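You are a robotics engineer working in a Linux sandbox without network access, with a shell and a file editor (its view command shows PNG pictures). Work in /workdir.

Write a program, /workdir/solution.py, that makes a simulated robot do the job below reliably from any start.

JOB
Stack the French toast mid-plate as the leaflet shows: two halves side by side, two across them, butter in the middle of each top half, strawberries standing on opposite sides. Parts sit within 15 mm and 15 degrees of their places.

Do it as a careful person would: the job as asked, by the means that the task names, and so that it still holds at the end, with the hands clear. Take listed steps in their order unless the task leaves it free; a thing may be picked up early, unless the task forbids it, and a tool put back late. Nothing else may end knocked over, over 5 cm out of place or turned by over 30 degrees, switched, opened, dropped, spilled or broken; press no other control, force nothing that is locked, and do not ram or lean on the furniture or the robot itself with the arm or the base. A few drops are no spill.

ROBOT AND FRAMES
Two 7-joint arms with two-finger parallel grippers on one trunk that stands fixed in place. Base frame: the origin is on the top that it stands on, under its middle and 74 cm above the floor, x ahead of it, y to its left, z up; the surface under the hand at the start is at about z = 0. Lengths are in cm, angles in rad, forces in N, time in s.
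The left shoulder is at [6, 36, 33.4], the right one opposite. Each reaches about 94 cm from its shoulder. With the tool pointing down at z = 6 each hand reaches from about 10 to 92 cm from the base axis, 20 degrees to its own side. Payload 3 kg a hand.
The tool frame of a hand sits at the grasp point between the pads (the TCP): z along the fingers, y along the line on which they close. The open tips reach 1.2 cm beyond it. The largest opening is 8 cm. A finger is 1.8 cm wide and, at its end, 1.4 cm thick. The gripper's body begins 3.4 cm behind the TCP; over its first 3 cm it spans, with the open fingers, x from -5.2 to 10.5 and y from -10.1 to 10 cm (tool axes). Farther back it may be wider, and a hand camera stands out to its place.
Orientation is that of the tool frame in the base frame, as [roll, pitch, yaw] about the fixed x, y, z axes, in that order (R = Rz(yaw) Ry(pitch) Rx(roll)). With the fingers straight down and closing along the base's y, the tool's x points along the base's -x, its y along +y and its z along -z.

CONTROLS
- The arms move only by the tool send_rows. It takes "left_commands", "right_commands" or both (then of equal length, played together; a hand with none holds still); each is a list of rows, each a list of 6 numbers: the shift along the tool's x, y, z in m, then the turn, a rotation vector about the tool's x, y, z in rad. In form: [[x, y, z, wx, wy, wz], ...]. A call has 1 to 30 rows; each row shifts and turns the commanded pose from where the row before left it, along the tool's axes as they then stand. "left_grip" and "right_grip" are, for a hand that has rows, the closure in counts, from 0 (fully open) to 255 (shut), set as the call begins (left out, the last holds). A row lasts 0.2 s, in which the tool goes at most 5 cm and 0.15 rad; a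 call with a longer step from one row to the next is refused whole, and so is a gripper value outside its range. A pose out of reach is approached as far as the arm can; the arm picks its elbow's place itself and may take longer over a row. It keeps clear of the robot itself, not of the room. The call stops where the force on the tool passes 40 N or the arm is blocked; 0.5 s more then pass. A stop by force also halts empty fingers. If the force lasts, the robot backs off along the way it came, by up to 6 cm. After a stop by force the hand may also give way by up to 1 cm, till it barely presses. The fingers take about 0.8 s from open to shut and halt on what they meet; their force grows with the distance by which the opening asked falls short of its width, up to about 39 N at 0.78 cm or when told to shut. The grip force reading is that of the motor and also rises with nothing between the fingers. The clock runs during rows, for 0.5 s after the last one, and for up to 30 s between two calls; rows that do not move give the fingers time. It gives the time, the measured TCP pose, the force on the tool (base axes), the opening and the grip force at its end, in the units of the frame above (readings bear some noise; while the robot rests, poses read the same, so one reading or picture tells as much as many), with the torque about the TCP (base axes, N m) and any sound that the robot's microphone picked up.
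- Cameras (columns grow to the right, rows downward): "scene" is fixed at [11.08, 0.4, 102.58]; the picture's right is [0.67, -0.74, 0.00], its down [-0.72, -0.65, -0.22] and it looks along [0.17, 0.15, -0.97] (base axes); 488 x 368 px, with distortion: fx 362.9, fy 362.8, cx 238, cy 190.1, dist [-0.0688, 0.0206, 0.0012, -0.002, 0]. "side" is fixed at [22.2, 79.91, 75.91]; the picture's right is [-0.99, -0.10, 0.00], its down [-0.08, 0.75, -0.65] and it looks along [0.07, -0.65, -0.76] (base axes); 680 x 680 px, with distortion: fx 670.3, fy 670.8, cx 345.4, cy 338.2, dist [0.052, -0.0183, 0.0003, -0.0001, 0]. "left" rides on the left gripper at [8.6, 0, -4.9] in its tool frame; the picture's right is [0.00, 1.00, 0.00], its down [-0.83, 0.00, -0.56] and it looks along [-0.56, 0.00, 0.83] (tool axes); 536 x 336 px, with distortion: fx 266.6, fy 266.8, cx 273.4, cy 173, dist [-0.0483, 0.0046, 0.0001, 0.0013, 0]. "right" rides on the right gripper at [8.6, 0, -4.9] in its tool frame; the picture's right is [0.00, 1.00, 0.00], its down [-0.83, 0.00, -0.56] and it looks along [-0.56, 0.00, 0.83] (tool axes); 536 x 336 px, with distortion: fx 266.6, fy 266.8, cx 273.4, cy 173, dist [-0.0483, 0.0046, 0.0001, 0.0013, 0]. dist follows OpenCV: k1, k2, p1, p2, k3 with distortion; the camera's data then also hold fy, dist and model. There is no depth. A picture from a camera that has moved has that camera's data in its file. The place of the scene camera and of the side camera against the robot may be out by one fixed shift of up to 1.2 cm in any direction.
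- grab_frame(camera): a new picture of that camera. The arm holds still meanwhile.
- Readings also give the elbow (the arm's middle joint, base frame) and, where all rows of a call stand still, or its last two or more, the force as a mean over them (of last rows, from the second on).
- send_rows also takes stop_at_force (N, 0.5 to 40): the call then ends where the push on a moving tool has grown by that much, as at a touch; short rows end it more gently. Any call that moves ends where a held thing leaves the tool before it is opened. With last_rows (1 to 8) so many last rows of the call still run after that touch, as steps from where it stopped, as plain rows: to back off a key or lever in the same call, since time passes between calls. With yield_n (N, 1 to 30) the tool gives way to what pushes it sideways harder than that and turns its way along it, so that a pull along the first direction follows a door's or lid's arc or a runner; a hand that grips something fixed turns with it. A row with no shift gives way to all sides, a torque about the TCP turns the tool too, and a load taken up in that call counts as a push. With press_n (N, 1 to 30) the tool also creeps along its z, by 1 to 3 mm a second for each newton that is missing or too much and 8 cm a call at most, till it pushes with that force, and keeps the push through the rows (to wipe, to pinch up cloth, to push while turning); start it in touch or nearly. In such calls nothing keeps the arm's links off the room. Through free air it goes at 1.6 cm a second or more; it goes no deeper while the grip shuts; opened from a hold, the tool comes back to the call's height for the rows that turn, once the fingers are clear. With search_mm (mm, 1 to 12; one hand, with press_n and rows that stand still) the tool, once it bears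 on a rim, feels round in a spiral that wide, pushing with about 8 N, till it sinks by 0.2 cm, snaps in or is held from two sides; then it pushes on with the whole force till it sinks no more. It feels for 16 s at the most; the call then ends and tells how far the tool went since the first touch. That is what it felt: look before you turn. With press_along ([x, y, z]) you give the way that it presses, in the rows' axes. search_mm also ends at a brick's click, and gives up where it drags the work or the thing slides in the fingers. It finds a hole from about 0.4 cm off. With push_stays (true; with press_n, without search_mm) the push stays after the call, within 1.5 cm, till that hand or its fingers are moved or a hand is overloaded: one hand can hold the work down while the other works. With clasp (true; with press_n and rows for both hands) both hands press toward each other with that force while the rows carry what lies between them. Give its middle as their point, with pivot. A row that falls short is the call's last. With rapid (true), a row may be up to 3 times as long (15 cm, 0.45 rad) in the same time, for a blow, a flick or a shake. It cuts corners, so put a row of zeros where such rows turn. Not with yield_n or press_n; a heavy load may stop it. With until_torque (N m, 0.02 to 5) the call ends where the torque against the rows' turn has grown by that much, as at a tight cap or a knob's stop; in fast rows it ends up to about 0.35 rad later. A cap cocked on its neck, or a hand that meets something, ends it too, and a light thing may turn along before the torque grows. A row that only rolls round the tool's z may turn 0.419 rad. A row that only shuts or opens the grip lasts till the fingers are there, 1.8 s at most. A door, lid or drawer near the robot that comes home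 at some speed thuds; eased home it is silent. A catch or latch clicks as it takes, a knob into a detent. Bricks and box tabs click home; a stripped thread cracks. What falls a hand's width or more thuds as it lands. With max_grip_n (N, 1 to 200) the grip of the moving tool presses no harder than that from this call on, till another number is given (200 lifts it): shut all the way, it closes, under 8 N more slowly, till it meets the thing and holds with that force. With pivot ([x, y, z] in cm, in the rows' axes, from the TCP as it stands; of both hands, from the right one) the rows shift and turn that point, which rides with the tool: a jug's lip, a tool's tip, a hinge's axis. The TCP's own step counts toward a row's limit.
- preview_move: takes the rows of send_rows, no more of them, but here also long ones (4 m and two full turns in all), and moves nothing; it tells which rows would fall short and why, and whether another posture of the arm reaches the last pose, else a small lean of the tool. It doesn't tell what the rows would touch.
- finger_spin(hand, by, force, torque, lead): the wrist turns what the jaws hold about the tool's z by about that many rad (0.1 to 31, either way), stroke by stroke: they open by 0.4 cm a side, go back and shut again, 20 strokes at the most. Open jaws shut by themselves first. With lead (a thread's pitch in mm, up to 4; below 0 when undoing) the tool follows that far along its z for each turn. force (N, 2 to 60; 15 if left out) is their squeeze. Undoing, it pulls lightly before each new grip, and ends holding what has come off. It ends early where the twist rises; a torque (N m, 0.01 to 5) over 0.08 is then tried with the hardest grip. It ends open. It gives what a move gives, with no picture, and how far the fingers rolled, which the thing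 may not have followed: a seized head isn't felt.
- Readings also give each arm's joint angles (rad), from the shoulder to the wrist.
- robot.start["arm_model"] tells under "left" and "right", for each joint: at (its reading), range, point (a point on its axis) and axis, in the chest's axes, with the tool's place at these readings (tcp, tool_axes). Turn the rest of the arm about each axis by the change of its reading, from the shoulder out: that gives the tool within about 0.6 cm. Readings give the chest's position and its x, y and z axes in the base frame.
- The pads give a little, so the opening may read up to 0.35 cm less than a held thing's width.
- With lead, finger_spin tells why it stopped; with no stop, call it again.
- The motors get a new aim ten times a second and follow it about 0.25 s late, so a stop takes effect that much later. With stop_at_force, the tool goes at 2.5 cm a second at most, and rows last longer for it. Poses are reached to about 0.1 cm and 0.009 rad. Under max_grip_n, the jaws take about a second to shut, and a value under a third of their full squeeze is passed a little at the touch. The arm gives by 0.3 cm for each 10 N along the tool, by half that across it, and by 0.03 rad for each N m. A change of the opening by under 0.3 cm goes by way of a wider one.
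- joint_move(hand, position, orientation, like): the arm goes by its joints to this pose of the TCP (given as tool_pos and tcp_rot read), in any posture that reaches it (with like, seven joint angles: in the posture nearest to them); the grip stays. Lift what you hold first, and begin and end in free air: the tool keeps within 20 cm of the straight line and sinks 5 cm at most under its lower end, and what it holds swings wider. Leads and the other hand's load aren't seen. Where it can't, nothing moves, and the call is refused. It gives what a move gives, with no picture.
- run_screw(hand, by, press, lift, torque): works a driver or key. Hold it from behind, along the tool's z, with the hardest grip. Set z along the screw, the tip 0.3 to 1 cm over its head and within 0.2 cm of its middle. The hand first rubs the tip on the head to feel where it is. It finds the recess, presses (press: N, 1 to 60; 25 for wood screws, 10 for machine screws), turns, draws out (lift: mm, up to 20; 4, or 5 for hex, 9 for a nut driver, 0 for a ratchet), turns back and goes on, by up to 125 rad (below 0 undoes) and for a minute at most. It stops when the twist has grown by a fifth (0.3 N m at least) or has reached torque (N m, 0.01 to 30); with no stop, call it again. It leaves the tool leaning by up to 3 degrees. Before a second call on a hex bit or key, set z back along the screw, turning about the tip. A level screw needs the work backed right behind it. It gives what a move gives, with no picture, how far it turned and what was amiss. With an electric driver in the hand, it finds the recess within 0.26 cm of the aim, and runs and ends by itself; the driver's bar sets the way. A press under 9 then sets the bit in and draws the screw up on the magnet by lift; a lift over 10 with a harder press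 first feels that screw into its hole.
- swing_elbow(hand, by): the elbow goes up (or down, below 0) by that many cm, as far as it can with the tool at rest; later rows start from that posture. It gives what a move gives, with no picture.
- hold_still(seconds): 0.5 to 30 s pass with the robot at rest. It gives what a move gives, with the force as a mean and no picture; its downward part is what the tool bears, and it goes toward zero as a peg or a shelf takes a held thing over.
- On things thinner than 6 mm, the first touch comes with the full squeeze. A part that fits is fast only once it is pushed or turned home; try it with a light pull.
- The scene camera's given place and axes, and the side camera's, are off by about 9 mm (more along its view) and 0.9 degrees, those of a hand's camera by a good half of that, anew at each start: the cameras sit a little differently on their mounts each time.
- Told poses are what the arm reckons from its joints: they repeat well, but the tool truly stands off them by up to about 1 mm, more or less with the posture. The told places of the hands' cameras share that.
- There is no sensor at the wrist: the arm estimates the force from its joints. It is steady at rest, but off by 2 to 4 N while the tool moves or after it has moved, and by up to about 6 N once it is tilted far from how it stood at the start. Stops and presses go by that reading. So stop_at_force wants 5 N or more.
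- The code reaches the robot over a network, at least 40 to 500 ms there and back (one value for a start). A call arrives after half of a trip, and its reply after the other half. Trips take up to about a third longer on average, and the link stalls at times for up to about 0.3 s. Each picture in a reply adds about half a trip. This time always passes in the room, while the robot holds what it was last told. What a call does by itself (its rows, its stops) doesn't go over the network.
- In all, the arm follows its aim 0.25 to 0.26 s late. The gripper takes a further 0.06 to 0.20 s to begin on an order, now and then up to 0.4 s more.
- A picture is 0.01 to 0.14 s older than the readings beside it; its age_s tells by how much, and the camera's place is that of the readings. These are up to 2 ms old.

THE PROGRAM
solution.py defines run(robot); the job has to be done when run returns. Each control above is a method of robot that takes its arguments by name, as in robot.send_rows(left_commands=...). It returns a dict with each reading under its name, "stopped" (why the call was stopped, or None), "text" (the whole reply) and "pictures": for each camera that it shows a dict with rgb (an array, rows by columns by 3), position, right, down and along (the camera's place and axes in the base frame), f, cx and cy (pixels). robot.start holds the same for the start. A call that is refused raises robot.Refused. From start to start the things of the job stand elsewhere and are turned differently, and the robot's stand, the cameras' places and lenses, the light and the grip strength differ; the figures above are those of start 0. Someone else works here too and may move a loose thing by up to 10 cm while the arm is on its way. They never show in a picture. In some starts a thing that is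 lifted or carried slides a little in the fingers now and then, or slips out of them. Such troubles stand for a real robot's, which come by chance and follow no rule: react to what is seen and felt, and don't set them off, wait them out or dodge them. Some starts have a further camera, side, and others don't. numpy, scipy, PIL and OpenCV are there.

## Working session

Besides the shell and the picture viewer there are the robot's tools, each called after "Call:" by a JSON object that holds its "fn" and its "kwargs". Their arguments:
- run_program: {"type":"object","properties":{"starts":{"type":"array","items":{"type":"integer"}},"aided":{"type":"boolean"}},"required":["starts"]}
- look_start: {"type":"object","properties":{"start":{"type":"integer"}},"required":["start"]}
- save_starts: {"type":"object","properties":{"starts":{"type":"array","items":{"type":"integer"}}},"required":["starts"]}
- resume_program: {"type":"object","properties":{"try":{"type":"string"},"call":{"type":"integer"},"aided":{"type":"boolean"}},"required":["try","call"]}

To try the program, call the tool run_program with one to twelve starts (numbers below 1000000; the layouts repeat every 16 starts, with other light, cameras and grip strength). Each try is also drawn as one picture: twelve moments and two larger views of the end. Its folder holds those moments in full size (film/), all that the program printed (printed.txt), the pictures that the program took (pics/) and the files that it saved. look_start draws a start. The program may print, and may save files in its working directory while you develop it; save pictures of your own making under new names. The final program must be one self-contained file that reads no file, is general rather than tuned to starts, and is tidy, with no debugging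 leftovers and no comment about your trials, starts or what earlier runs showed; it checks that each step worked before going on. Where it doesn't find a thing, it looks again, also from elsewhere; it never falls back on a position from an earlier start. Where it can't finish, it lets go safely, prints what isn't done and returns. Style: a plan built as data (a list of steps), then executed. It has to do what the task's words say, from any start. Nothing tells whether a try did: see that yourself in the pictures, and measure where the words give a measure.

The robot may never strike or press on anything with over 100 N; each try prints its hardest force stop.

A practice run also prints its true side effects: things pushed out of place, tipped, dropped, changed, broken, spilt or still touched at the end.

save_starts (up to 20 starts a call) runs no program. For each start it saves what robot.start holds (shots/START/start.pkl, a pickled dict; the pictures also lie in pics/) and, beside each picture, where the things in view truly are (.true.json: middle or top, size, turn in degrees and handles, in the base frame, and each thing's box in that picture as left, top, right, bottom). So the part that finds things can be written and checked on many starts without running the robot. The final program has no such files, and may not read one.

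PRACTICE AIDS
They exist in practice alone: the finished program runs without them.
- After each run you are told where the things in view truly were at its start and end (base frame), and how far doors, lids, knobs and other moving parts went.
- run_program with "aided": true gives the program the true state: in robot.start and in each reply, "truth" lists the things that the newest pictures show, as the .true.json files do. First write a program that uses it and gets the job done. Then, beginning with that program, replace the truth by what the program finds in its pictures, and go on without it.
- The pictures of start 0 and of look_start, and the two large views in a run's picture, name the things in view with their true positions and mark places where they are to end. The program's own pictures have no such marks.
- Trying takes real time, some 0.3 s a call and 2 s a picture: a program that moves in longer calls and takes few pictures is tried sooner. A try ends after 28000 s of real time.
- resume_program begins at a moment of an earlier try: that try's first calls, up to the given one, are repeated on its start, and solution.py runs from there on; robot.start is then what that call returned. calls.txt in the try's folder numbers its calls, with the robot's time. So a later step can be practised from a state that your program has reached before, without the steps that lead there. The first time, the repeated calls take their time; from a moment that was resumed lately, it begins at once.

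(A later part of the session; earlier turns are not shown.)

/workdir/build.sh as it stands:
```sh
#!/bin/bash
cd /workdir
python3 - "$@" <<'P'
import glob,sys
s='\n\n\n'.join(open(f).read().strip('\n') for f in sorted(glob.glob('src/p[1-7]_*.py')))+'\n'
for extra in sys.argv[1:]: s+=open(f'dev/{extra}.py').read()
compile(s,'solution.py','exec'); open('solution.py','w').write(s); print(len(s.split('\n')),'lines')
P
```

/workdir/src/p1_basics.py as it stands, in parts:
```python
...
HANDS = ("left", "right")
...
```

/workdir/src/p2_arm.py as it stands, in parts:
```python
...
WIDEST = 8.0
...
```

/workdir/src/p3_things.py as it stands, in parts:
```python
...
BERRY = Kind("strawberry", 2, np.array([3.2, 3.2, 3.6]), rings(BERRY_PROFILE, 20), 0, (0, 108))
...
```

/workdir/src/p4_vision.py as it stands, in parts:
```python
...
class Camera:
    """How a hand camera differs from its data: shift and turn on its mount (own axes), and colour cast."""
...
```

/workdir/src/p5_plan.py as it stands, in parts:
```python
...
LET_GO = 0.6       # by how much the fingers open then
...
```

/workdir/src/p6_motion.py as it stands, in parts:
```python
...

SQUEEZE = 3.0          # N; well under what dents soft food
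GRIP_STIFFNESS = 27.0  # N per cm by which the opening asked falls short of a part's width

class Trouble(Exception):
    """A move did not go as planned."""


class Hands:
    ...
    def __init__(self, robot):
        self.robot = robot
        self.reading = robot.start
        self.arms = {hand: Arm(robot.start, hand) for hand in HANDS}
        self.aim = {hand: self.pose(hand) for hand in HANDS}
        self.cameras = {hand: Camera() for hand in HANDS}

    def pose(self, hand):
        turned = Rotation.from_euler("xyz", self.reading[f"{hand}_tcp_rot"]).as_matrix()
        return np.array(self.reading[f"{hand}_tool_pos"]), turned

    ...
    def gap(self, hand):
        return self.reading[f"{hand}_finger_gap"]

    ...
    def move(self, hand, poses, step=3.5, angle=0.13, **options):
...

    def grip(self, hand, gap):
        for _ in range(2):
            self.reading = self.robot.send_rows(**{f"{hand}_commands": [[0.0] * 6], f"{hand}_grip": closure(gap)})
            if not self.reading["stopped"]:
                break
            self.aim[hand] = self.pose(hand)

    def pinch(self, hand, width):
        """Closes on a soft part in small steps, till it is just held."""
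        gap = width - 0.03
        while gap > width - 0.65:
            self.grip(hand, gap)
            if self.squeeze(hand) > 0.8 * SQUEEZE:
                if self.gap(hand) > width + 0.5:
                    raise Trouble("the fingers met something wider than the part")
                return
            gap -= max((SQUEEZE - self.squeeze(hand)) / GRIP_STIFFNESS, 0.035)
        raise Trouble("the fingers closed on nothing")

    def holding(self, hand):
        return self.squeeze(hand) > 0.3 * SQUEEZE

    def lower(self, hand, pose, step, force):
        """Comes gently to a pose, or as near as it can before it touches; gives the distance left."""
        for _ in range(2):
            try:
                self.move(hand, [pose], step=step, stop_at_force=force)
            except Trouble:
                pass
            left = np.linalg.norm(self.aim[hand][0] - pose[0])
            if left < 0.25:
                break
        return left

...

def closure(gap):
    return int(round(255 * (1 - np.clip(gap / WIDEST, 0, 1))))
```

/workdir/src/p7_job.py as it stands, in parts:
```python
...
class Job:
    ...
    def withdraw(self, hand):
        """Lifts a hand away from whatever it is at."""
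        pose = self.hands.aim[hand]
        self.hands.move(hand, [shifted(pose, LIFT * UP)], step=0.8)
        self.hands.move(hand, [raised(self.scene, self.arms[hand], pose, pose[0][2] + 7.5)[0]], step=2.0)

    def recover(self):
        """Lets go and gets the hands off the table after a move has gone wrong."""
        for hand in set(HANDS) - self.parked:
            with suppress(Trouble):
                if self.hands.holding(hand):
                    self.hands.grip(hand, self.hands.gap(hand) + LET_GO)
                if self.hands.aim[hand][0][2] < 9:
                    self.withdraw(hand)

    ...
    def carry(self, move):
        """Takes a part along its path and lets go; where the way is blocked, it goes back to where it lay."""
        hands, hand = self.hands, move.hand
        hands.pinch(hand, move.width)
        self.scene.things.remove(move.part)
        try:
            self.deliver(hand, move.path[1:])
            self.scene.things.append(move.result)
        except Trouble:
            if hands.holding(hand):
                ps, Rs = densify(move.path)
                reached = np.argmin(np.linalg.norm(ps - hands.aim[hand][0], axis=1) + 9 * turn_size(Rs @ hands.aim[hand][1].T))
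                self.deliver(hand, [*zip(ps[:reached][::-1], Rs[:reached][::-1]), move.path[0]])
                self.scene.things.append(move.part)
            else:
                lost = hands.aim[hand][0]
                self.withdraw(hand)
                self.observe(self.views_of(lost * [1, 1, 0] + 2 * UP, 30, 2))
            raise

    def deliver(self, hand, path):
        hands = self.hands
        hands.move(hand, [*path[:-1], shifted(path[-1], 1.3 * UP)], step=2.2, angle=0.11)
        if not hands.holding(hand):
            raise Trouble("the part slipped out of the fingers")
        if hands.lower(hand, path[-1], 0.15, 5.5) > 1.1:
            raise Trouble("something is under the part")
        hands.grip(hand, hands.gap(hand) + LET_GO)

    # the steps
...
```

```bash
cd /workdir && cat dev/x_grip.py; ls runs; grep -h "GRIP\|EXP" runs/013_*/log.txt | head -90 | cut -c1-170
```

```text
def _run(robot):
    import os
    job = _D['job'] = Job(robot); H = job.hands; job.look_around(None); sc = job.scene; r = robot.r; st = int(os.getcwd().split('start')[-1])
    def g(h, gap, **k):
        t0 = H.reading['clock']; a = H.reading = r.send_rows(**{h + '_commands': [[0.] * 6] * k.pop('n', 1), h + '_grip': closure(gap)}, **k)
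        return f"{a[h+'_finger_gap']:.2f}/{a[h+'_grip_force']:.1f}{'!' if a['stopped'] else ''}"
    top = {0: 8, 10: 10, 14: 12, 11: 15}[st]
    for k, part in enumerate(sorted(sc.all(BUTTER), key=lambda t: t.p[1])):
        job.inspect(part)
        G = grasps(sc, job.arms, part)[0]; h = G.hand; hover, q, _ = way_in(sc, job.arms[h], G.pose, G.gap); job.travel(h, hover, q); _log('GRIP empty', g(h, 0, max_grip_n=200)); H.grip(h, G.gap); H.move(h, [shifted(G.pose, 2.5 * UP), G.pose], step=1); w = G.width
        for n, reps in ((2, 14), (1, 10)) if k else ((2, 2), (6, 1), (2, 2), (top, 1), (2, 3)):
            out = []
            for i in range(reps): out.append(g(h, 0, max_grip_n=n)); g(h, w + (1.7 if i % 2 else 1))
            _log('GRIP', part.p, n, ' '.join(out))
        job.withdraw(h)
002_start13
003_start0
004_start0
005_start12
006_start12
007_start13
008_start1
008_start13
008_start3
008_start4
008_start6
008_start9
009_start16
009_start18
009_start21
009_start23
009_start24
009_start26
009_start27
009_start28
009_start30
009_start31
010_start13
011_start2
012_start2
013_start0
013_start10
013_start11
013_start14
GRIP empty 0.00/20.1
GRIP [ 29.67 -25.34   0.8 ] 2 2.56/1.7 2.47/4.0
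GRIP [ 29.67 -25.34   0.8 ] 6 2.49/4.0
GRIP [ 29.67 -25.34   0.8 ] 2 2.49/4.3 2.36/12.7
GRIP [ 29.67 -25.34   0.8 ] 8 2.43/5.6
GRIP [ 29.67 -25.34   0.8 ] 2 2.45/4.9 2.43/6.3 2.43/6.0
GRIP empty 0.00/30.0
GRIP [15.7  -9.39  0.8 ] 2 2.49/4.6 2.41/14.2 2.47/3.6 2.45/4.0 2.45/4.1 2.45/3.7 2.41/5.1 2.45/4.4 2.45/4.1 2.45/3.6 2.45/3.9 2.51/1.8 2.49/2.6 2.51/2.0
GRIP [15.7  -9.39  0.8 ] 1 2.53/1.1 2.43/4.3 2.34/13.7 2.51/1.6 2.47/2.7 2.43/4.0 2.43/3.3 2.49/2.0 2.47/2.7 2.43/4.0
GRIP empty 0.00/23.8
GRIP [ 14.23 -14.85   0.8 ] 2 2.50/4.2 2.47/3.9
GRIP [ 14.23 -14.85   0.8 ] 6 2.45/5.6
GRIP [ 14.23 -14.85   0.8 ] 2 2.47/4.0 2.50/3.8
GRIP [ 14.23 -14.85   0.8 ] 10 2.42/9.0
GRIP [ 14.23 -14.85   0.8 ] 2 2.45/2.2 2.47/11.2 2.50/2.9
GRIP empty 0.00/23.5
GRIP [28.25 -5.98  2.  ] 2 2.47/3.9 2.50/4.2 2.50/3.6 2.47/4.7 2.54/2.1 2.52/2.2 2.47/4.1 2.52/2.5 2.42/11.1 2.52/1.3 2.42/8.9 2.52/2.6 2.50/3.6 2.50/3.4
GRIP [28.25 -5.98  2.  ] 1 2.50/3.5 2.50/3.9 2.54/1.9 2.45/10.4 2.52/2.0 2.57/0.5 2.42/11.0 2.40/10.5 2.54/1.9 2.59/1.0
GRIP empty 0.00/16.8
GRIP [ 22.41 -23.96   2.  ] 2 2.52/1.8 2.52/2.6
GRIP [ 22.41 -23.96   2.  ] 6 2.48/4.0
GRIP [ 22.41 -23.96   2.  ] 2 2.59/1.4 2.48/3.4
GRIP [ 22.41 -23.96   2.  ] 15 2.34/12.0
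GRIP [ 22.41 -23.96   2.  ] 2 2.48/2.6 2.48/3.1 2.48/1.8
GRIP empty 0.00/16.9
GRIP [ 12.9  -13.56   0.8 ] 2 2.48/3.0 2.52/2.3 2.52/2.5 2.52/2.4 2.52/2.4 2.59/1.5 2.59/1.7 2.52/3.2 2.52/2.8 2.48/3.3 2.52/2.9 2.52/3.0 2.52/2.3 2.52/2.8
GRIP [ 12.9  -13.56   0.8 ] 1 2.59/1.7 2.52/2.2 2.59/1.7 2.52/2.9 2.52/2.6 2.55/2.2 2.52/2.6 2.59/1.4 2.55/1.6 2.55/1.9
GRIP empty 0.00/20.7
GRIP [ 23.39 -22.05   2.  ] 2 2.44/10.9 2.48/3.7
GRIP [ 23.39 -22.05   2.  ] 6 2.44/4.8
GRIP [ 23.39 -22.05   2.  ] 2 2.48/4.1 2.48/3.5
GRIP [ 23.39 -22.05   2.  ] 12 2.41/10.4
GRIP [ 23.39 -22.05   2.  ] 2 2.48/3.3 2.48/4.0 2.59/2.0
GRIP empty 0.00/20.3
GRIP [35.66 -8.43  0.8 ] 2 2.48/4.1 2.48/4.0 2.55/1.2 2.52/1.3 2.48/3.5 2.55/1.4 2.48/3.1 2.48/3.4 2.52/3.3 2.55/1.8 2.48/4.0 2.52/1.7 2.55/2.6 2.52/1.5
GRIP [35.66 -8.43  0.8 ] 1 2.52/2.5 2.52/3.1 2.52/2.9 2.59/1.9 2.52/3.1 2.44/10.0 2.52/2.2 2.55/1.3 2.52/2.6 2.59/1.6
```

```bash
cd /workdir && python3 - <<'P'
import re
s=open('src/p6_motion.py').read()
a=s.index('SQUEEZE = 3.0'); b=s.index('class Trouble')
s=s[:a]+'SQUEEZE = 4.0  # N; well under what dents soft food\n\n\n'+s[b:]
a=s.index('    def grip(self'); b=s.index('    def lower(self')
s=s[:a]+'''    def grip(self, hand, gap):
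        order = {f"{hand}_commands": [[0.0] * 6], f"{hand}_grip": int(round(255 * (1 - np.clip(gap / WIDEST, 0, 1))))}
        self.reading = self.robot.send_rows(**order, max_grip_n=SQUEEZE)
        if self.reading["stopped"]:
            self.reading = self.robot.hold_still(seconds=1.5)
            self.aim[hand] = self.pose(hand)

    def pinch(self, hand, width, soft):
        """Takes hold of a part. On a soft one the fingers first come to a stop, so that they do not strike it."""
        if soft:
            self.grip(hand, width - 0.1)
        self.grip(hand, 0)
        self.shut.add(hand)
        if self.gap(hand) > width + 0.5:
            raise Trouble("the fingers met something wider than the part")
        if self.gap(hand) < width - 0.7:
            raise Trouble("the fingers closed on too little")

    def holding(self, hand):
        return hand in self.shut and self.gap(hand) > 1.0

    def let_go(self, hand):
        self.grip(hand, self.gap(hand) + LET_GO)
        self.shut.discard(hand)

'''+s[b:]
a=s.index('\n\n\ndef closure')
s=s[:a]+'\n'
s=s.replace("""        self.cameras = {hand: Camera() for hand in HANDS}
""","""        self.cameras = {hand: Camera() for hand in HANDS}
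        self.shut = set()  # the hands that were closed on a part
""")
open('src/p6_motion.py','w').write(s)
s=open('src/p7_job.py').read()
s=s.replace("""                if self.hands.holding(hand):
                    self.hands.grip(hand, self.hands.gap(hand) + LET_GO)
""","""                if hand in self.hands.shut:
                    self.hands.let_go(hand)
""")
s=s.replace("hands.pinch(hand, move.width)","hands.pinch(hand, move.width, soft=move.part.kind is not BERRY)")
s=s.replace("        hands.grip(hand, hands.gap(hand) + LET_GO)\n","        hands.let_go(hand)\n")
s=s.replace("""                lost = hands.aim[hand][0]
                self.withdraw(hand)
""","""                lost = hands.aim[hand][0]
                hands.let_go(hand)
                self.withdraw(hand)
""")
open('src/p7_job.py','w').write(s)
P
./build.sh debug; cat runs/012_start2/log.txt | cut -c1-190 | grep -v "^   #\|view" | head -60
```

```text
1669 lines
  obs 0 NEW plate [31.93 14.63  1.05] yaw -19 tilt 0 d 0.17  ERR [-0.67  0.23 -0.05] dyaw 0 ttilt 0 
  obs 0 NEW pan [34.49 44.21  2.15] yaw -4 tilt 0 d 0.26 
  obs 1 fit pan [35.33 43.6   2.15] yaw -10 tilt 0 d 0.24 moved 1.04
  obs 1 NEW board [ 26.33 -15.92   0.6 ] yaw 164 tilt 0 d 0.18  ERR [-0.17 -0.12 -0.  ] dyaw 0 ttilt 0 
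  obs 1 NEW toast  [42.2  44.91  1.6 ] yaw 43 tilt 0 d 0.22  ERR [-0.   -0.09 -0.  ] dyaw 0 ttilt 0 
  obs 1 NEW toast  [28.58 42.65  1.6 ] yaw 45 tilt 0 d 0.20  ERR [-0.02 -0.15 -0.  ] dyaw 1 ttilt 0 
  obs 1 NEW toast  [36.58 50.65  1.6 ] yaw 47 tilt 0 d 0.23  ERR [ 0.08 -0.05 -0.  ] dyaw -0 ttilt 0 
  obs 1 NEW toast  [34.25 37.03  1.6 ] yaw 46 tilt 0 d 0.31  ERR [-0.05 -0.07  0.  ] dyaw 0 ttilt 0 
  obs 1 NEW butter [15.18  9.67  0.8 ] yaw 23 tilt 0 d 0.15  ERR [-0.02 -0.13  0.  ] dyaw 0 ttilt 0 
  obs 1 NEW butter [13.58 -9.12  0.8 ] yaw 39 tilt 0 d 0.24  ERR [-0.02 -0.12 -0.  ] dyaw 0 ttilt 0 
  obs 1 NEW strawb [ 20.35 -17.56   3.  ] yaw -3 tilt 0 d 0.17  ERR [ 0.05 -0.16 -0.  ] dyaw 0 ttilt 0 
  obs 1 NEW strawb [ 18.9  -24.75   1.8 ] yaw 9 tilt 0 d 0.22  ERR [-0.   -0.05  0.  ] dyaw 0 ttilt 0 
  obs 3 fit toast  [42.13 44.87  1.6 ] yaw 43 tilt 0 d 0.34  ERR [-0.07 -0.13  0.  ] dyaw -0 ttilt 0 moved 0.08
  obs 3 fit toast  [36.51 50.63  1.6 ] yaw 47 tilt 0 d 0.22  ERR [ 0.01 -0.07 -0.  ] dyaw -0 ttilt 0 moved 0.07
GRIP toast  4.90 C .25 3N 4.80/1.9(2.3)>4.80/1.8 | 4.76/3.7(1.7)>4.76/4.2 | 4.76/3.9(1.9)>4.76/3.3 | 4.84/2.3(1.7)>4.84/2.5 | 4.80/2.7(1.7)>4.80/2.7
GRIP toast  4.90 C .4 2N 4.68/2.1(2.4)>4.76/2.8 | 4.80/3.2(2.0)>4.80/3.3 | 4.88/2.1(1.8)>4.88/2.2 | 4.76/3.9(2.3)>4.76/3.4 | 4.80/2.6(2.2)>4.80/2.6
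GRIP toast  4.90 B 2N 4.76/3.3(2.8)>4.76/3.0 | 4.84/2.2(1.9)>4.84/1.3 | 4.76/3.1(2.3)>4.76/3.4 | 4.80/2.8(2.2)>4.80/2.9 | 4.76/3.9(2.6)>4.80/2.9
GRIP toast  4.90 A 4.88/2.2(1.2)>4.88/2.3 | 4.88/1.6(1.1)>4.88/2.7 | 4.88/2.1(1.2)>4.88/2.1 | 4.88/3.0(1.2)>4.88/1.9 | 4.88/2.3(1.1)>4.88/2.4
GRIP toast  4.90 A2 5.19/0.1(1.1) 4.88/2.2(1.5)>4.88/2.1 | 5.19/0.1(1.2) 4.88/1.6(1.4)>4.88/1.9 | 5.19/0.0(1.1) 4.88/2.2(1.4)>4.88/2.1 | 5.19/0.0(1.1) 4.88/2.2(1.5)>4.88/1.9 | 5.19/0.0(1.1) 
GRIP toast  4.90 B 4N 4.76/3.3(1.7)>4.76/3.1 | 4.76/2.9(1.8)>4.76/3.7 | 4.76/3.8(1.8)>4.76/3.6 | 4.76/3.1(1.8)>4.76/3.9 | 4.80/2.8(2.0)>4.80/2.8
GRIP toast  4.90 C .25 3N 4.88/2.3(1.7)>4.88/2.4 | 4.88/3.0(1.6)>4.88/3.4 | 4.88/3.2(2.0)>4.88/2.3 | 4.80/2.5(2.7)>4.80/2.8 | 4.84/2.7(1.6)>4.88/2.9
GRIP toast  4.90 FULL 4.52/21.4(1.6)>4.52/21.6 | 4.52/21.4(1.6)>4.52/21.4
GRIP toast  4.90 C .25 3N 4.88/2.7(1.8)>4.88/2.7 | 4.88/2.5(1.9)>4.88/2.1 | 4.76/4.0(1.7)>4.76/3.8 | 4.76/4.4(1.7)>4.76/3.3 | 4.76/3.7(1.9)>4.76/3.5
GRIP toast  4.90 B 2N 4.80/3.5(2.2)>4.80/3.2 | 4.80/3.6(1.7)>4.80/3.3 | 4.76/2.8(2.7)>4.80/3.0 | 4.76/3.6(2.1)>4.76/3.7 | 4.88/3.6(2.3)>4.88/3.4
  obs 5 fit toast  [42.2  44.93  1.6 ] yaw 43 tilt 0 d 0.42  ERR [-0.   -0.07  0.  ] dyaw -0 ttilt 0 moved 0.09
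  obs 5 fit toast  [36.52 50.62  1.6 ] yaw 46 tilt 0 d 0.29  ERR [0.02 0.02 0.  ] dyaw 0 ttilt 0 moved 0.01
  obs 7 fit butter [15.15  9.68  0.8 ] yaw 23 tilt 0 d 0.13  ERR [-0.05 -0.12  0.  ] dyaw 0 ttilt 0 moved 0.03
GRIP butter 2.60 C .25 3N 2.54/3.0(2.3)>2.54/1.8 | 2.46/7.7(1.7)>2.50/2.8 | 2.50/4.4(1.7)>2.50/3.8 | 2.54/2.6(1.5)>2.54/1.7 | 2.46/7.2(2.2)>2.50/3.5
GRIP butter 2.60 C .4 2N 2.50/2.7(2.0)>2.50/2.3 | 2.54/2.3(1.7)>2.54/2.6 | 2.50/3.2(2.5)>2.50/2.4 | 2.50/8.1(1.7)>2.50/2.9 | 2.50/2.5(2.3)>2.50/2.5
GRIP butter 2.60 B 2N 2.50/2.8(2.4)>2.50/2.5 | 2.50/2.5(2.5)>2.50/2.9 | 2.57/1.5(2.1)>2.54/1.7 | 2.57/2.3(1.7)>2.57/1.5 | 2.54/2.8(2.5)>2.50/2.4
GRIP butter 2.60 A 2.57/1.4(1.2)>2.57/1.9 | 2.57/2.3(1.1)>2.57/2.1 | 2.57/2.0(1.1)>2.57/2.1 | 2.57/2.2(1.2)>2.57/1.7 | 2.57/1.9(1.2)>2.57/1.7
GRIP butter 2.60 A2 2.89/0.0(1.1) 2.54/1.8(1.4)>2.54/2.0 | 2.89/0.2(1.6) 2.54/1.7(1.4)>2.54/1.4 | 2.85/0.0(1.5) 2.57/1.6(1.5)>2.57/1.7 | 2.89/0.0(1.1) 2.57/2.2(1.4)>2.57/2.3 | 2.89/0.0(1.1) 
GRIP butter 2.60 B 4N 2.50/3.4(1.9)>2.50/3.5 | 2.50/4.8(2.4)>2.50/4.0 | 2.50/2.9(2.0)>2.50/2.7 | 2.50/4.5(2.3)>2.50/4.4 | 2.50/3.3(1.8)>2.50/3.2
GRIP butter 2.60 C .25 3N 2.57/2.3(1.8)>2.57/2.5 | 2.50/4.1(1.8)>2.50/4.7 | 2.50/3.9(2.2)>2.50/4.1 | 2.54/2.7(1.9)>2.54/2.5 | 2.50/4.0(1.5)>2.50/3.9
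GRIP butter 2.60 FULL 1.95/22.1(1.3)>1.87/21.8 | 1.87/21.9(1.1)>1.87/21.9
GRIP butter 2.60 C .25 3N 2.38/0.1(3.0)>2.38/0.0 | 2.38/0.1(1.5)>2.38/0.1 | 2.46/0.1(2.6)>2.46/0.1 | 2.34/0.0(1.7)>2.34/0.2 | 2.46/0.1(1.5)>2.46/0.0
GRIP butter 2.60 B 2N 2.03/3.3(2.8)>2.03/2.8 | 2.07/2.1(2.1)>2.07/1.9 | 2.03/2.6(2.8)>2.03/2.5 | 2.03/2.9(2.6)>2.03/2.8 | 2.03/3.3(2.9)>2.03/2.0
  obs 9 fit butter [15.12  9.68  0.8 ] yaw 24 tilt 0 d 0.28  ERR [ 0.02 -0.12  0.  ] dyaw 1 ttilt 0 moved 0.03
  obs 10 fit board [ 26.33 -15.88   0.6 ] yaw 164 tilt 0 d 0.18  ERR [-0.17 -0.08  0.  ] dyaw 0 ttilt 0 moved 0.04
  obs 11 fit strawb [ 20.32 -17.54   3.  ] yaw 6 tilt 0 d 0.15  ERR [ 0.02 -0.14 -0.  ] dyaw 0 ttilt 0 moved 0.03
  obs 11 fit strawb [ 18.9  -24.75   1.8 ] yaw 1 tilt 0 d 0.23  ERR [-0.   -0.05  0.  ] dyaw 0 ttilt 0 moved 0.00
GRIP strawb 3.16 C .25 3N 3.08/3.0(2.1)>3.08/2.9 | 3.12/2.1(2.2)>3.12/1.7 | 3.08/8.5(1.9)>3.08/2.6 | 3.08/2.6(2.4)>3.12/3.0 | 3.08/4.0(1.5)>3.08/3.5
GRIP strawb 3.16 C .4 2N 3.12/1.7(1.7)>3.12/1.7 | 3.08/3.3(2.1)>3.08/3.2 | 3.12/2.3(2.2)>3.12/2.7 | 3.12/2.5(1.8)>3.12/2.8 | 3.12/3.0(2.2)>3.12/3.0
GRIP strawb 3.16 B 2N 3.12/2.7(2.4)>3.12/2.9 | 3.12/2.9(1.9)>3.12/2.5 | 3.12/2.3(1.9)>3.12/2.5 | 3.12/2.6(2.9)>3.12/3.0 | 3.12/2.5(2.8)>3.12/2.5
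GRIP strawb 3.16 A 4.45/0.0!(1.7)>3.12/1.4 | 3.12/1.7(1.3)>3.12/2.0 | 4.45/0.0!(1.7)>3.12/1.4 | 3.12/1.9(1.2)>3.12/2.5 | 4.37/0.0!(1.6)>3.12/1.7
GRIP strawb 3.16 A2 3.43/0.0(1.1) 3.12/1.9(1.4)>3.12/2.0 | 3.39/0.1(1.2) 4.37/0.0!(1.6)>3.12/0.9 | 3.43/0.1(1.2) 3.12/2.4(1.5)>3.12/1.9 | 3.39/0.1(1.1) 3.12/1.6(1.5)>3.12/1.5 | 3.43/0.0(1.2)
GRIP strawb 3.16 B 4N 3.08/4.4(2.5)>3.08/4.3 | 3.08/4.1(1.9)>3.08/4.8 | 3.08/3.6(1.8)>3.08/4.4 | 3.08/5.3(2.1)>3.08/4.5 | 3.08/3.3(1.9)>3.08/2.9
GRIP strawb 3.16 C .25 3N 3.12/2.3(1.7)>3.12/1.9 | 3.08/3.7(1.7)>3.08/3.4 | 3.12/2.3(1.5)>3.12/2.9 | 3.08/4.6(1.6)>3.08/3.9 | 3.08/3.1(1.7)>3.08/3.0
GRIP strawb 3.16 FULL 2.92/21.9(1.6)>2.92/21.3 | 2.92/21.8(1.1)>2.92/22.1
GRIP strawb 3.16 C .25 3N 3.08/3.1(1.7)>3.08/3.5 | 3.08/2.7(1.7)>3.08/2.9 | 3.08/2.8(2.6)>3.08/2.8 | 3.08/3.7(1.5)>3.08/3.4 | 3.08/2.8(2.9)>3.08/2.6
GRIP strawb 3.16 B 2N 3.08/2.8(1.9)>3.08/3.1 | 3.12/2.2(2.2)>3.12/2.2 | 3.12/2.5(1.9)>3.12/2.4 | 3.08/3.6(1.9)>3.08/3.6 | 3.08/3.9(1.9)>3.08/3.7
  obs 12 fit board [ 26.3  -15.91   0.6 ] yaw 164 tilt 0 d 0.24  ERR [-0.2  -0.11  0.  ] dyaw 0 ttilt 0 moved 0.04
  obs 13 fit strawb [ 20.28 -17.56   3.  ] yaw 9 tilt 0 d 0.16  ERR [-0.02 -0.06 -0.  ] dyaw 0 ttilt 0 moved 0.05
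  obs 13 fit strawb [ 18.85 -24.76   1.8 ] yaw -10 tilt 0 d 0.25  ERR [-0.05 -0.06  0.  ] dyaw 0 ttilt 0 moved 0.05
END plate [32.52 14.27  1.05] yaw -19 tilt 0 d 0.17  ERR [-0.08 -0.13 -0.05] dyaw 0 ttilt 0
END pan [35.33 43.6   2.15] yaw -10 tilt 0 d 0.24
END board [ 26.3  -15.91   0.6 ] yaw 164 tilt 0 d 0.24  ERR [-0.2  -0.11  0.  ] dyaw 0 ttilt 0
END toast  [42.2  44.93  1.6 ] yaw 43 tilt 0 d 0.42  ERR [-0.   -0.07  0.  ] dyaw -0 ttilt 0
END toast  [28.58 42.65  1.6 ] yaw 45 tilt 0 d 0.20  ERR [-0.02 -0.15 -0.  ] dyaw 1 ttilt 0
END toast  [36.52 50.62  1.6 ] yaw 46 tilt 0 d 0.29  ERR [0.02 0.02 0.  ] dyaw 0 ttilt 0
```

Call:
{"fn": "run_program", "kwargs": {"starts": [2,5,10,11], "aided": true}}

```text
start 2: the program ran to its end; ended at 539 s after 291 calls; force stops 6, the hardest at 40 N; side effects: ft half3 broken; picture: runs/014_start2/film.png
truly, at the start (base frame, cm): breakfast plate middle [32.6, 14.4, 1.1], turned -93.0 degrees; french toast half middle [36.5, 50.7, 1.6], turned -133.0 degrees; french toast half middle [34.3, 37.1, 1.6], turned -134.0 degrees; butter piece middle [15.2, 9.8, 0.8], turned 113.0 degrees; hulled strawberry middle [18.9, -24.7, 1.8], turned 88.0 degrees; french toast half middle [28.6, 42.8, 1.6], turned -136.0 degrees; french toast half middle [42.2, 45.0, 1.6], turned -137.0 degrees; butter piece middle [13.6, -9.0, 0.8], turned 129.0 degrees; hulled strawberry middle [20.3, -17.4, 3.0], turned 176.0 degrees; serving leaflet middle [63.0, 26.7, 13.3], turned -89.0 degrees; large skillet middle [41.3, 49.9, 3.6], turned -135.0 degrees; orange napkin middle [52.0, -8.6, 0.7], its own corners [[38.8, -12.5, 0.1], [64.5, -13.5, 0.1], [65.1, -0.2, 0.1], [38.9, -2.7, 0.1]], 46% lying open; garnish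 board middle [26.5, -15.8, 0.6], turned -16.0 degrees
truly, at the end (base frame, cm): breakfast plate middle [32.6, 14.4, 1.1], turned -93.0 degrees; french toast half middle [36.1, 14.4, 1.6], turned -90.0 degrees; french toast half middle [39.6, 40.2, 1.6], turned -131.0 degrees; butter piece middle [15.2, 9.8, 0.8], turned 113.0 degrees; hulled strawberry middle [18.9, -24.7, 1.8], turned 88.0 degrees; french toast half middle [28.2, 14.1, 3.3], turned 89.0 degrees; french toast half middle [28.7, 14.2, 1.4], turned -90.0 degrees; butter piece middle [13.6, -9.0, 0.8], turned 129.0 degrees; hulled strawberry middle [20.3, -17.4, 3.0], turned 176.0 degrees; folded yellow t-shirt middle [41.5, -65.5, 3.1], turned -89.0 degrees; folded yellow t-shirt middle [42.5, -65.0, 1.0], turned -91.0 degrees; teal t-shirt middle [13.9, -65.9, 3.3], its own corners (two of the hem, then the upper outer ends) [[18.4, -65.3, 0.3], [14.3, -64.6, 0.1], [9.2, -58.7, 0.1], [15.8, -76.1, 0.1]], the middle of its top edge [8.5, -67.3, 0.7], 21% lying open; large skillet middle [41.3, 49.9, 3.6], turned -135.0 degrees
Could not push the near bottom half home: the toast half is not where it was
Could not set down the near bottom half: the fingers closed on too little
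Could not set down the near bottom half: stopped in row 21 (left hand): the force on the tool passed its limit at 40 N (the readings are from after th
Could not set down the near bottom half: stopped in row 21 (left hand): the force on the tool passed its limit at 40 N (the readings are from after th
Could not set down the near bottom half: stopped in row 23 (left hand): the force on the tool passed its limit at 40 N (the readings are from after th
Could not set down the near bottom half: stopped in row 21 (left hand): the force on the tool passed its limit at 40 N (the readings are from after th
Could not set down the near bottom half: stopped in row 23 (left hand): the force on the tool passed its limit at 40 N (the readings are from after th
Could not set down the near bottom half: stopped in row 23 (left hand): the force on the tool passed its limit at 40 N (the readings are from after th
Not done: set down the near bottom half; set down the far bottom half; push the near bottom half home; push the far bottom half home; set down the rig

start 5: the program ran to its end; ended at 537 s after 228 calls; force stops 0; side effects: none; picture: runs/014_start5/film.png
truly, at the start (base frame, cm): breakfast plate middle [31.4, 16.1, 1.1], turned -89.0 degrees; french toast half middle [36.5, 50.7, 1.6], turned -133.0 degrees; french toast half middle [34.3, 37.1, 1.6], turned -134.0 degrees; butter piece middle [26.6, -18.6, 2.0], turned 82.0 degrees; hulled strawberry middle [14.4, -17.9, 1.8], turned 131.0 degrees; french toast half middle [28.6, 42.8, 1.6], turned -136.0 degrees; french toast half middle [42.2, 45.0, 1.6], turned -137.0 degrees; butter piece middle [13.4, 3.1, 0.8], turned -139.0 degrees; hulled strawberry middle [35.1, -27.4, 1.8], turned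 26.0 degrees; large skillet middle [41.3, 49.9, 3.6], turned -135.0 degrees; orange napkin middle [52.0, -8.6, 0.7], its own corners [[38.8, -12.5, 0.1], [64.5, -13.5, 0.1], [65.1, -0.2, 0.1], [38.9, -2.7, 0.1]], 46% lying open; serving leaflet middle [62.6, 22.3, 13.3], turned -92.0 degrees; striped towel middle [50.9, -32.3, 0.5], its own corners [[43.3, -18.0, 0.1], [42.4, -46.3, 0.1], [62.6, -46.4, 0.1], [60.4, -17.9, 0.1]], 48% lying open
truly, at the end (base frame, cm): breakfast plate middle [31.4, 16.1, 1.1], turned -89.0 degrees; french toast half middle [27.8, 15.9, 1.6], turned -90.0 degrees; french toast half middle [35.0, 16.1, 1.6], turned 90.0 degrees; butter piece middle [26.6, -18.6, 2.0], turned 82.0 degrees; hulled strawberry middle [14.4, -17.9, 1.8], turned 131.0 degrees; french toast half middle [28.7, 42.8, 3.8], turned -136.0 degrees; french toast half middle [28.7, 42.7, 1.6], turned 43.0 degrees; butter piece middle [13.4, 3.1, 0.8], turned -139.0 degrees; hulled strawberry middle [35.1, -27.4, 1.8], turned 26.0 degrees; folded yellow t-shirt middle [41.5, -65.5, 3.1], turned -89.0 degrees; folded yellow t-shirt middle [42.5, -65.0, 1.0], turned -91.0 degrees; teal t-shirt middle [13.9, -65.9, 3.3], its own corners (two of the hem, then the upper outer ends) [[18.4, -65.3, 0.3], [14.3, -64.6, 0.1], [9.2, -58.7, 0.1], [15.8, -76.1, 0.1]], the middle of its top edge [8.5, -67.3, 0.7], 21% lying open; large skillet middle [41.3, 49.9, 3.6], turned -135.0 degrees
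Could not push the near bottom half home: the toast half is not where it was
Could not set down the near bottom half: something is under the part
Could not set down the near bottom half: something is under the part
Could not push the near bottom half home: the toast half is not where it was
Could not set down the far bottom half: no way to get at the part
Could not set down the far bottom half: no way to get at the part
Could not set down the far bottom half: no way to get at the part
Could not set down the far bottom half: no way to get at the part
Could not set down the far bottom half: no way to get at the part
Could not set down the far bottom half: no way to get at the part
Could not set down the far bottom half: no way to get at the part
Could not set down the far bottom half: no way to get at the part
Not done: set down the far bottom half; push the near bottom half home; push the far bottom half home; set down the right top half; set down the left

start 10: the program ran to its end; ended at 273 s after 116 calls; force stops 0; side effects: none; picture: runs/014_start10/film.png
truly, at the start (base frame, cm): breakfast plate middle [30.5, 12.9, 1.1], turned -92.0 degrees; french toast half middle [36.5, 50.7, 1.6], turned -134.0 degrees; french toast half middle [34.3, 37.1, 1.6], turned -134.0 degrees; butter piece middle [28.2, -5.9, 2.0], turned 102.0 degrees; hulled strawberry middle [15.0, -20.9, 1.8], turned -117.0 degrees; french toast half middle [28.6, 42.8, 1.6], turned -136.0 degrees; french toast half middle [42.2, 45.0, 1.6], turned -137.0 degrees; butter piece middle [14.2, -14.8, 0.8], turned -15.0 degrees; hulled strawberry middle [13.9, -8.2, 1.8], turned -166.0 degrees; orange napkin middle [52.0, -8.6, 0.7], its own corners [[38.8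, -12.6, 0.1], [64.5, -13.5, 0.1], [65.1, -0.2, 0.1], [38.9, -2.8, 0.1]], 46% lying open; serving leaflet middle [62.9, 25.2, 13.3], turned -91.0 degrees; large skillet middle [41.4, 49.9, 3.6], turned -135.0 degrees; garnish board middle [26.4, -12.9, 0.6], turned 0.0 degrees
truly, at the end (base frame, cm): breakfast plate middle [30.5, 12.9, 1.1], turned -92.0 degrees; french toast half middle [34.1, 12.9, 1.6], turned -90.0 degrees; french toast half middle [34.3, 37.1, 1.6], turned -134.0 degrees; butter piece middle [28.2, -5.9, 2.0], turned 102.0 degrees; hulled strawberry middle [15.0, -20.9, 1.8], turned -117.0 degrees; french toast half middle [28.6, 42.8, 1.6], turned -136.0 degrees; french toast half middle [26.8, 12.8, 1.6], turned -90.0 degrees; butter piece middle [14.2, -14.8, 0.8], turned -15.0 degrees; hulled strawberry middle [13.9, -8.2, 1.8], turned -166.0 degrees; folded yellow t-shirt middle [41.5, -65.5, 3.1], turned -89.0 degrees; folded yellow t-shirt middle [42.5, -65.1, 1.0], turned -91.0 degrees; teal t-shirt middle [13.9, -65.9, 3.3], its own corners (two of the hem, then the upper outer ends) [[18.4, -65.3, 0.3], [14.3, -64.7, 0.1], [9.2, -58.7, 0.1], [15.8, -76.1, 0.1]], the middle of its top edge [8.5, -67.3, 0.7], 21% lying open; large skillet middle [41.4, 49.9, 3.6], turned -135.0 degrees
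Could not push the near bottom half home: the toast half is not where it was
Could not set down the far bottom half: no way to get at the part
Could not set down the far bottom half: no way to get at the part
Could not set down the far bottom half: no way to get at the part
Could not set down the far bottom half: no way to get at the part
Could not set down the far bottom half: no way to get at the part
Could not set down the far bottom half: no way to get at the part
Could not set down the far bottom half: no way to get at the part
Could not set down the far bottom half: no way to get at the part
Not done: set down the far bottom half; push the near bottom half home; push the far bottom half home; set down the right top half; set down the left

start 11: the program ran to its end; ended at 916 s after 499 calls; force stops 0; side effects: none; picture: runs/014_start11/film.png
truly, at the start (base frame, cm): breakfast plate middle [32.7, 3.0, 1.1], turned -92.0 degrees; french toast half middle [36.5, 40.7, 1.6], turned -133.0 degrees; french toast half middle [34.3, 27.1, 1.6], turned -134.0 degrees; butter piece middle [12.9, -13.6, 0.8], turned 35.0 degrees; hulled strawberry middle [31.1, -20.3, 3.0], turned -46.0 degrees; french toast half middle [28.6, 32.8, 1.6], turned -136.0 degrees; french toast half middle [42.2, 35.0, 1.6], turned -137.0 degrees; butter piece middle [22.5, -23.9, 2.0], turned 62.0 degrees; hulled strawberry middle [12.8, -21.1, 1.8], turned 13.0 degrees; orange napkin middle [52.0, -18.6, 0.7], its own corners [[38.8, -22.5, 0.1], [64.5, -23.5, 0.1], [65.1, -10.2, 0.1], [38.9, -12.7, 0.1]], 46% lying open; serving leaflet middle [62.1, 13.8, 13.3], turned -93.0 degrees; large skillet middle [41.3, 39.9, 3.6], turned -135.0 degrees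; garnish board middle [25.0, -24.6, 0.6], turned 7.0 degrees; striped towel middle [50.9, -42.3, 0.5], its own corners [[43.3, -28.0, 0.1], [42.4, -56.3, 0.1], [62.6, -56.4, 0.1], [60.4, -27.9, 0.1]], 48% lying open
truly, at the end (base frame, cm): breakfast plate middle [32.7, 3.0, 1.1], turned -92.0 degrees; french toast half middle [32.5, 0.3, 3.8], turned -180.0 degrees; french toast half middle [35.3, 3.0, 1.6], turned -90.0 degrees; butter piece middle [32.6, 0.4, 5.7], turned 0.0 degrees; hulled strawberry middle [32.7, -4.9, 2.3], turned 87.0 degrees; french toast half middle [32.6, 5.7, 3.8], turned 180.0 degrees; french toast half middle [29.9, 3.0, 1.6], turned -90.0 degrees; butter piece middle [32.7, 5.7, 5.7], turned 90.0 degrees; hulled strawberry middle [32.8, 10.6, 2.3], turned 86.0 degrees; folded yellow t-shirt middle [41.5, -75.5, 3.1], turned -89.0 degrees; folded yellow t-shirt middle [42.5, -75.0, 1.0], turned -91.0 degrees; teal t-shirt middle [13.9, -75.9, 3.3], its own corners (two of the hem, then the upper outer ends) [[18.4, -75.3, 0.3], [14.3, -74.6, 0.1], [9.2, -68.7, 0.1], [15.8, -86.1, 0.1]], the middle of its top edge [8.5, -77.3, 0.7], 21% lying open; large skillet middle [41.3, 39.9, 3.6], turned -135.0 degrees; striped towel middle [50.9, -42.3, 0.5], its own corners [[43.3, -28.0, 0.1], [42.4, -56.3, 0.1], [62.6, -56.4, 0.1], [60.4, -27.9, 0.1]], 48% lying open
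Could not stand a strawberry on the left: the left hand fell short
Could not stand a strawberry on the left: the left hand fell short
Could not stand a strawberry on the left: the left hand fell short
```

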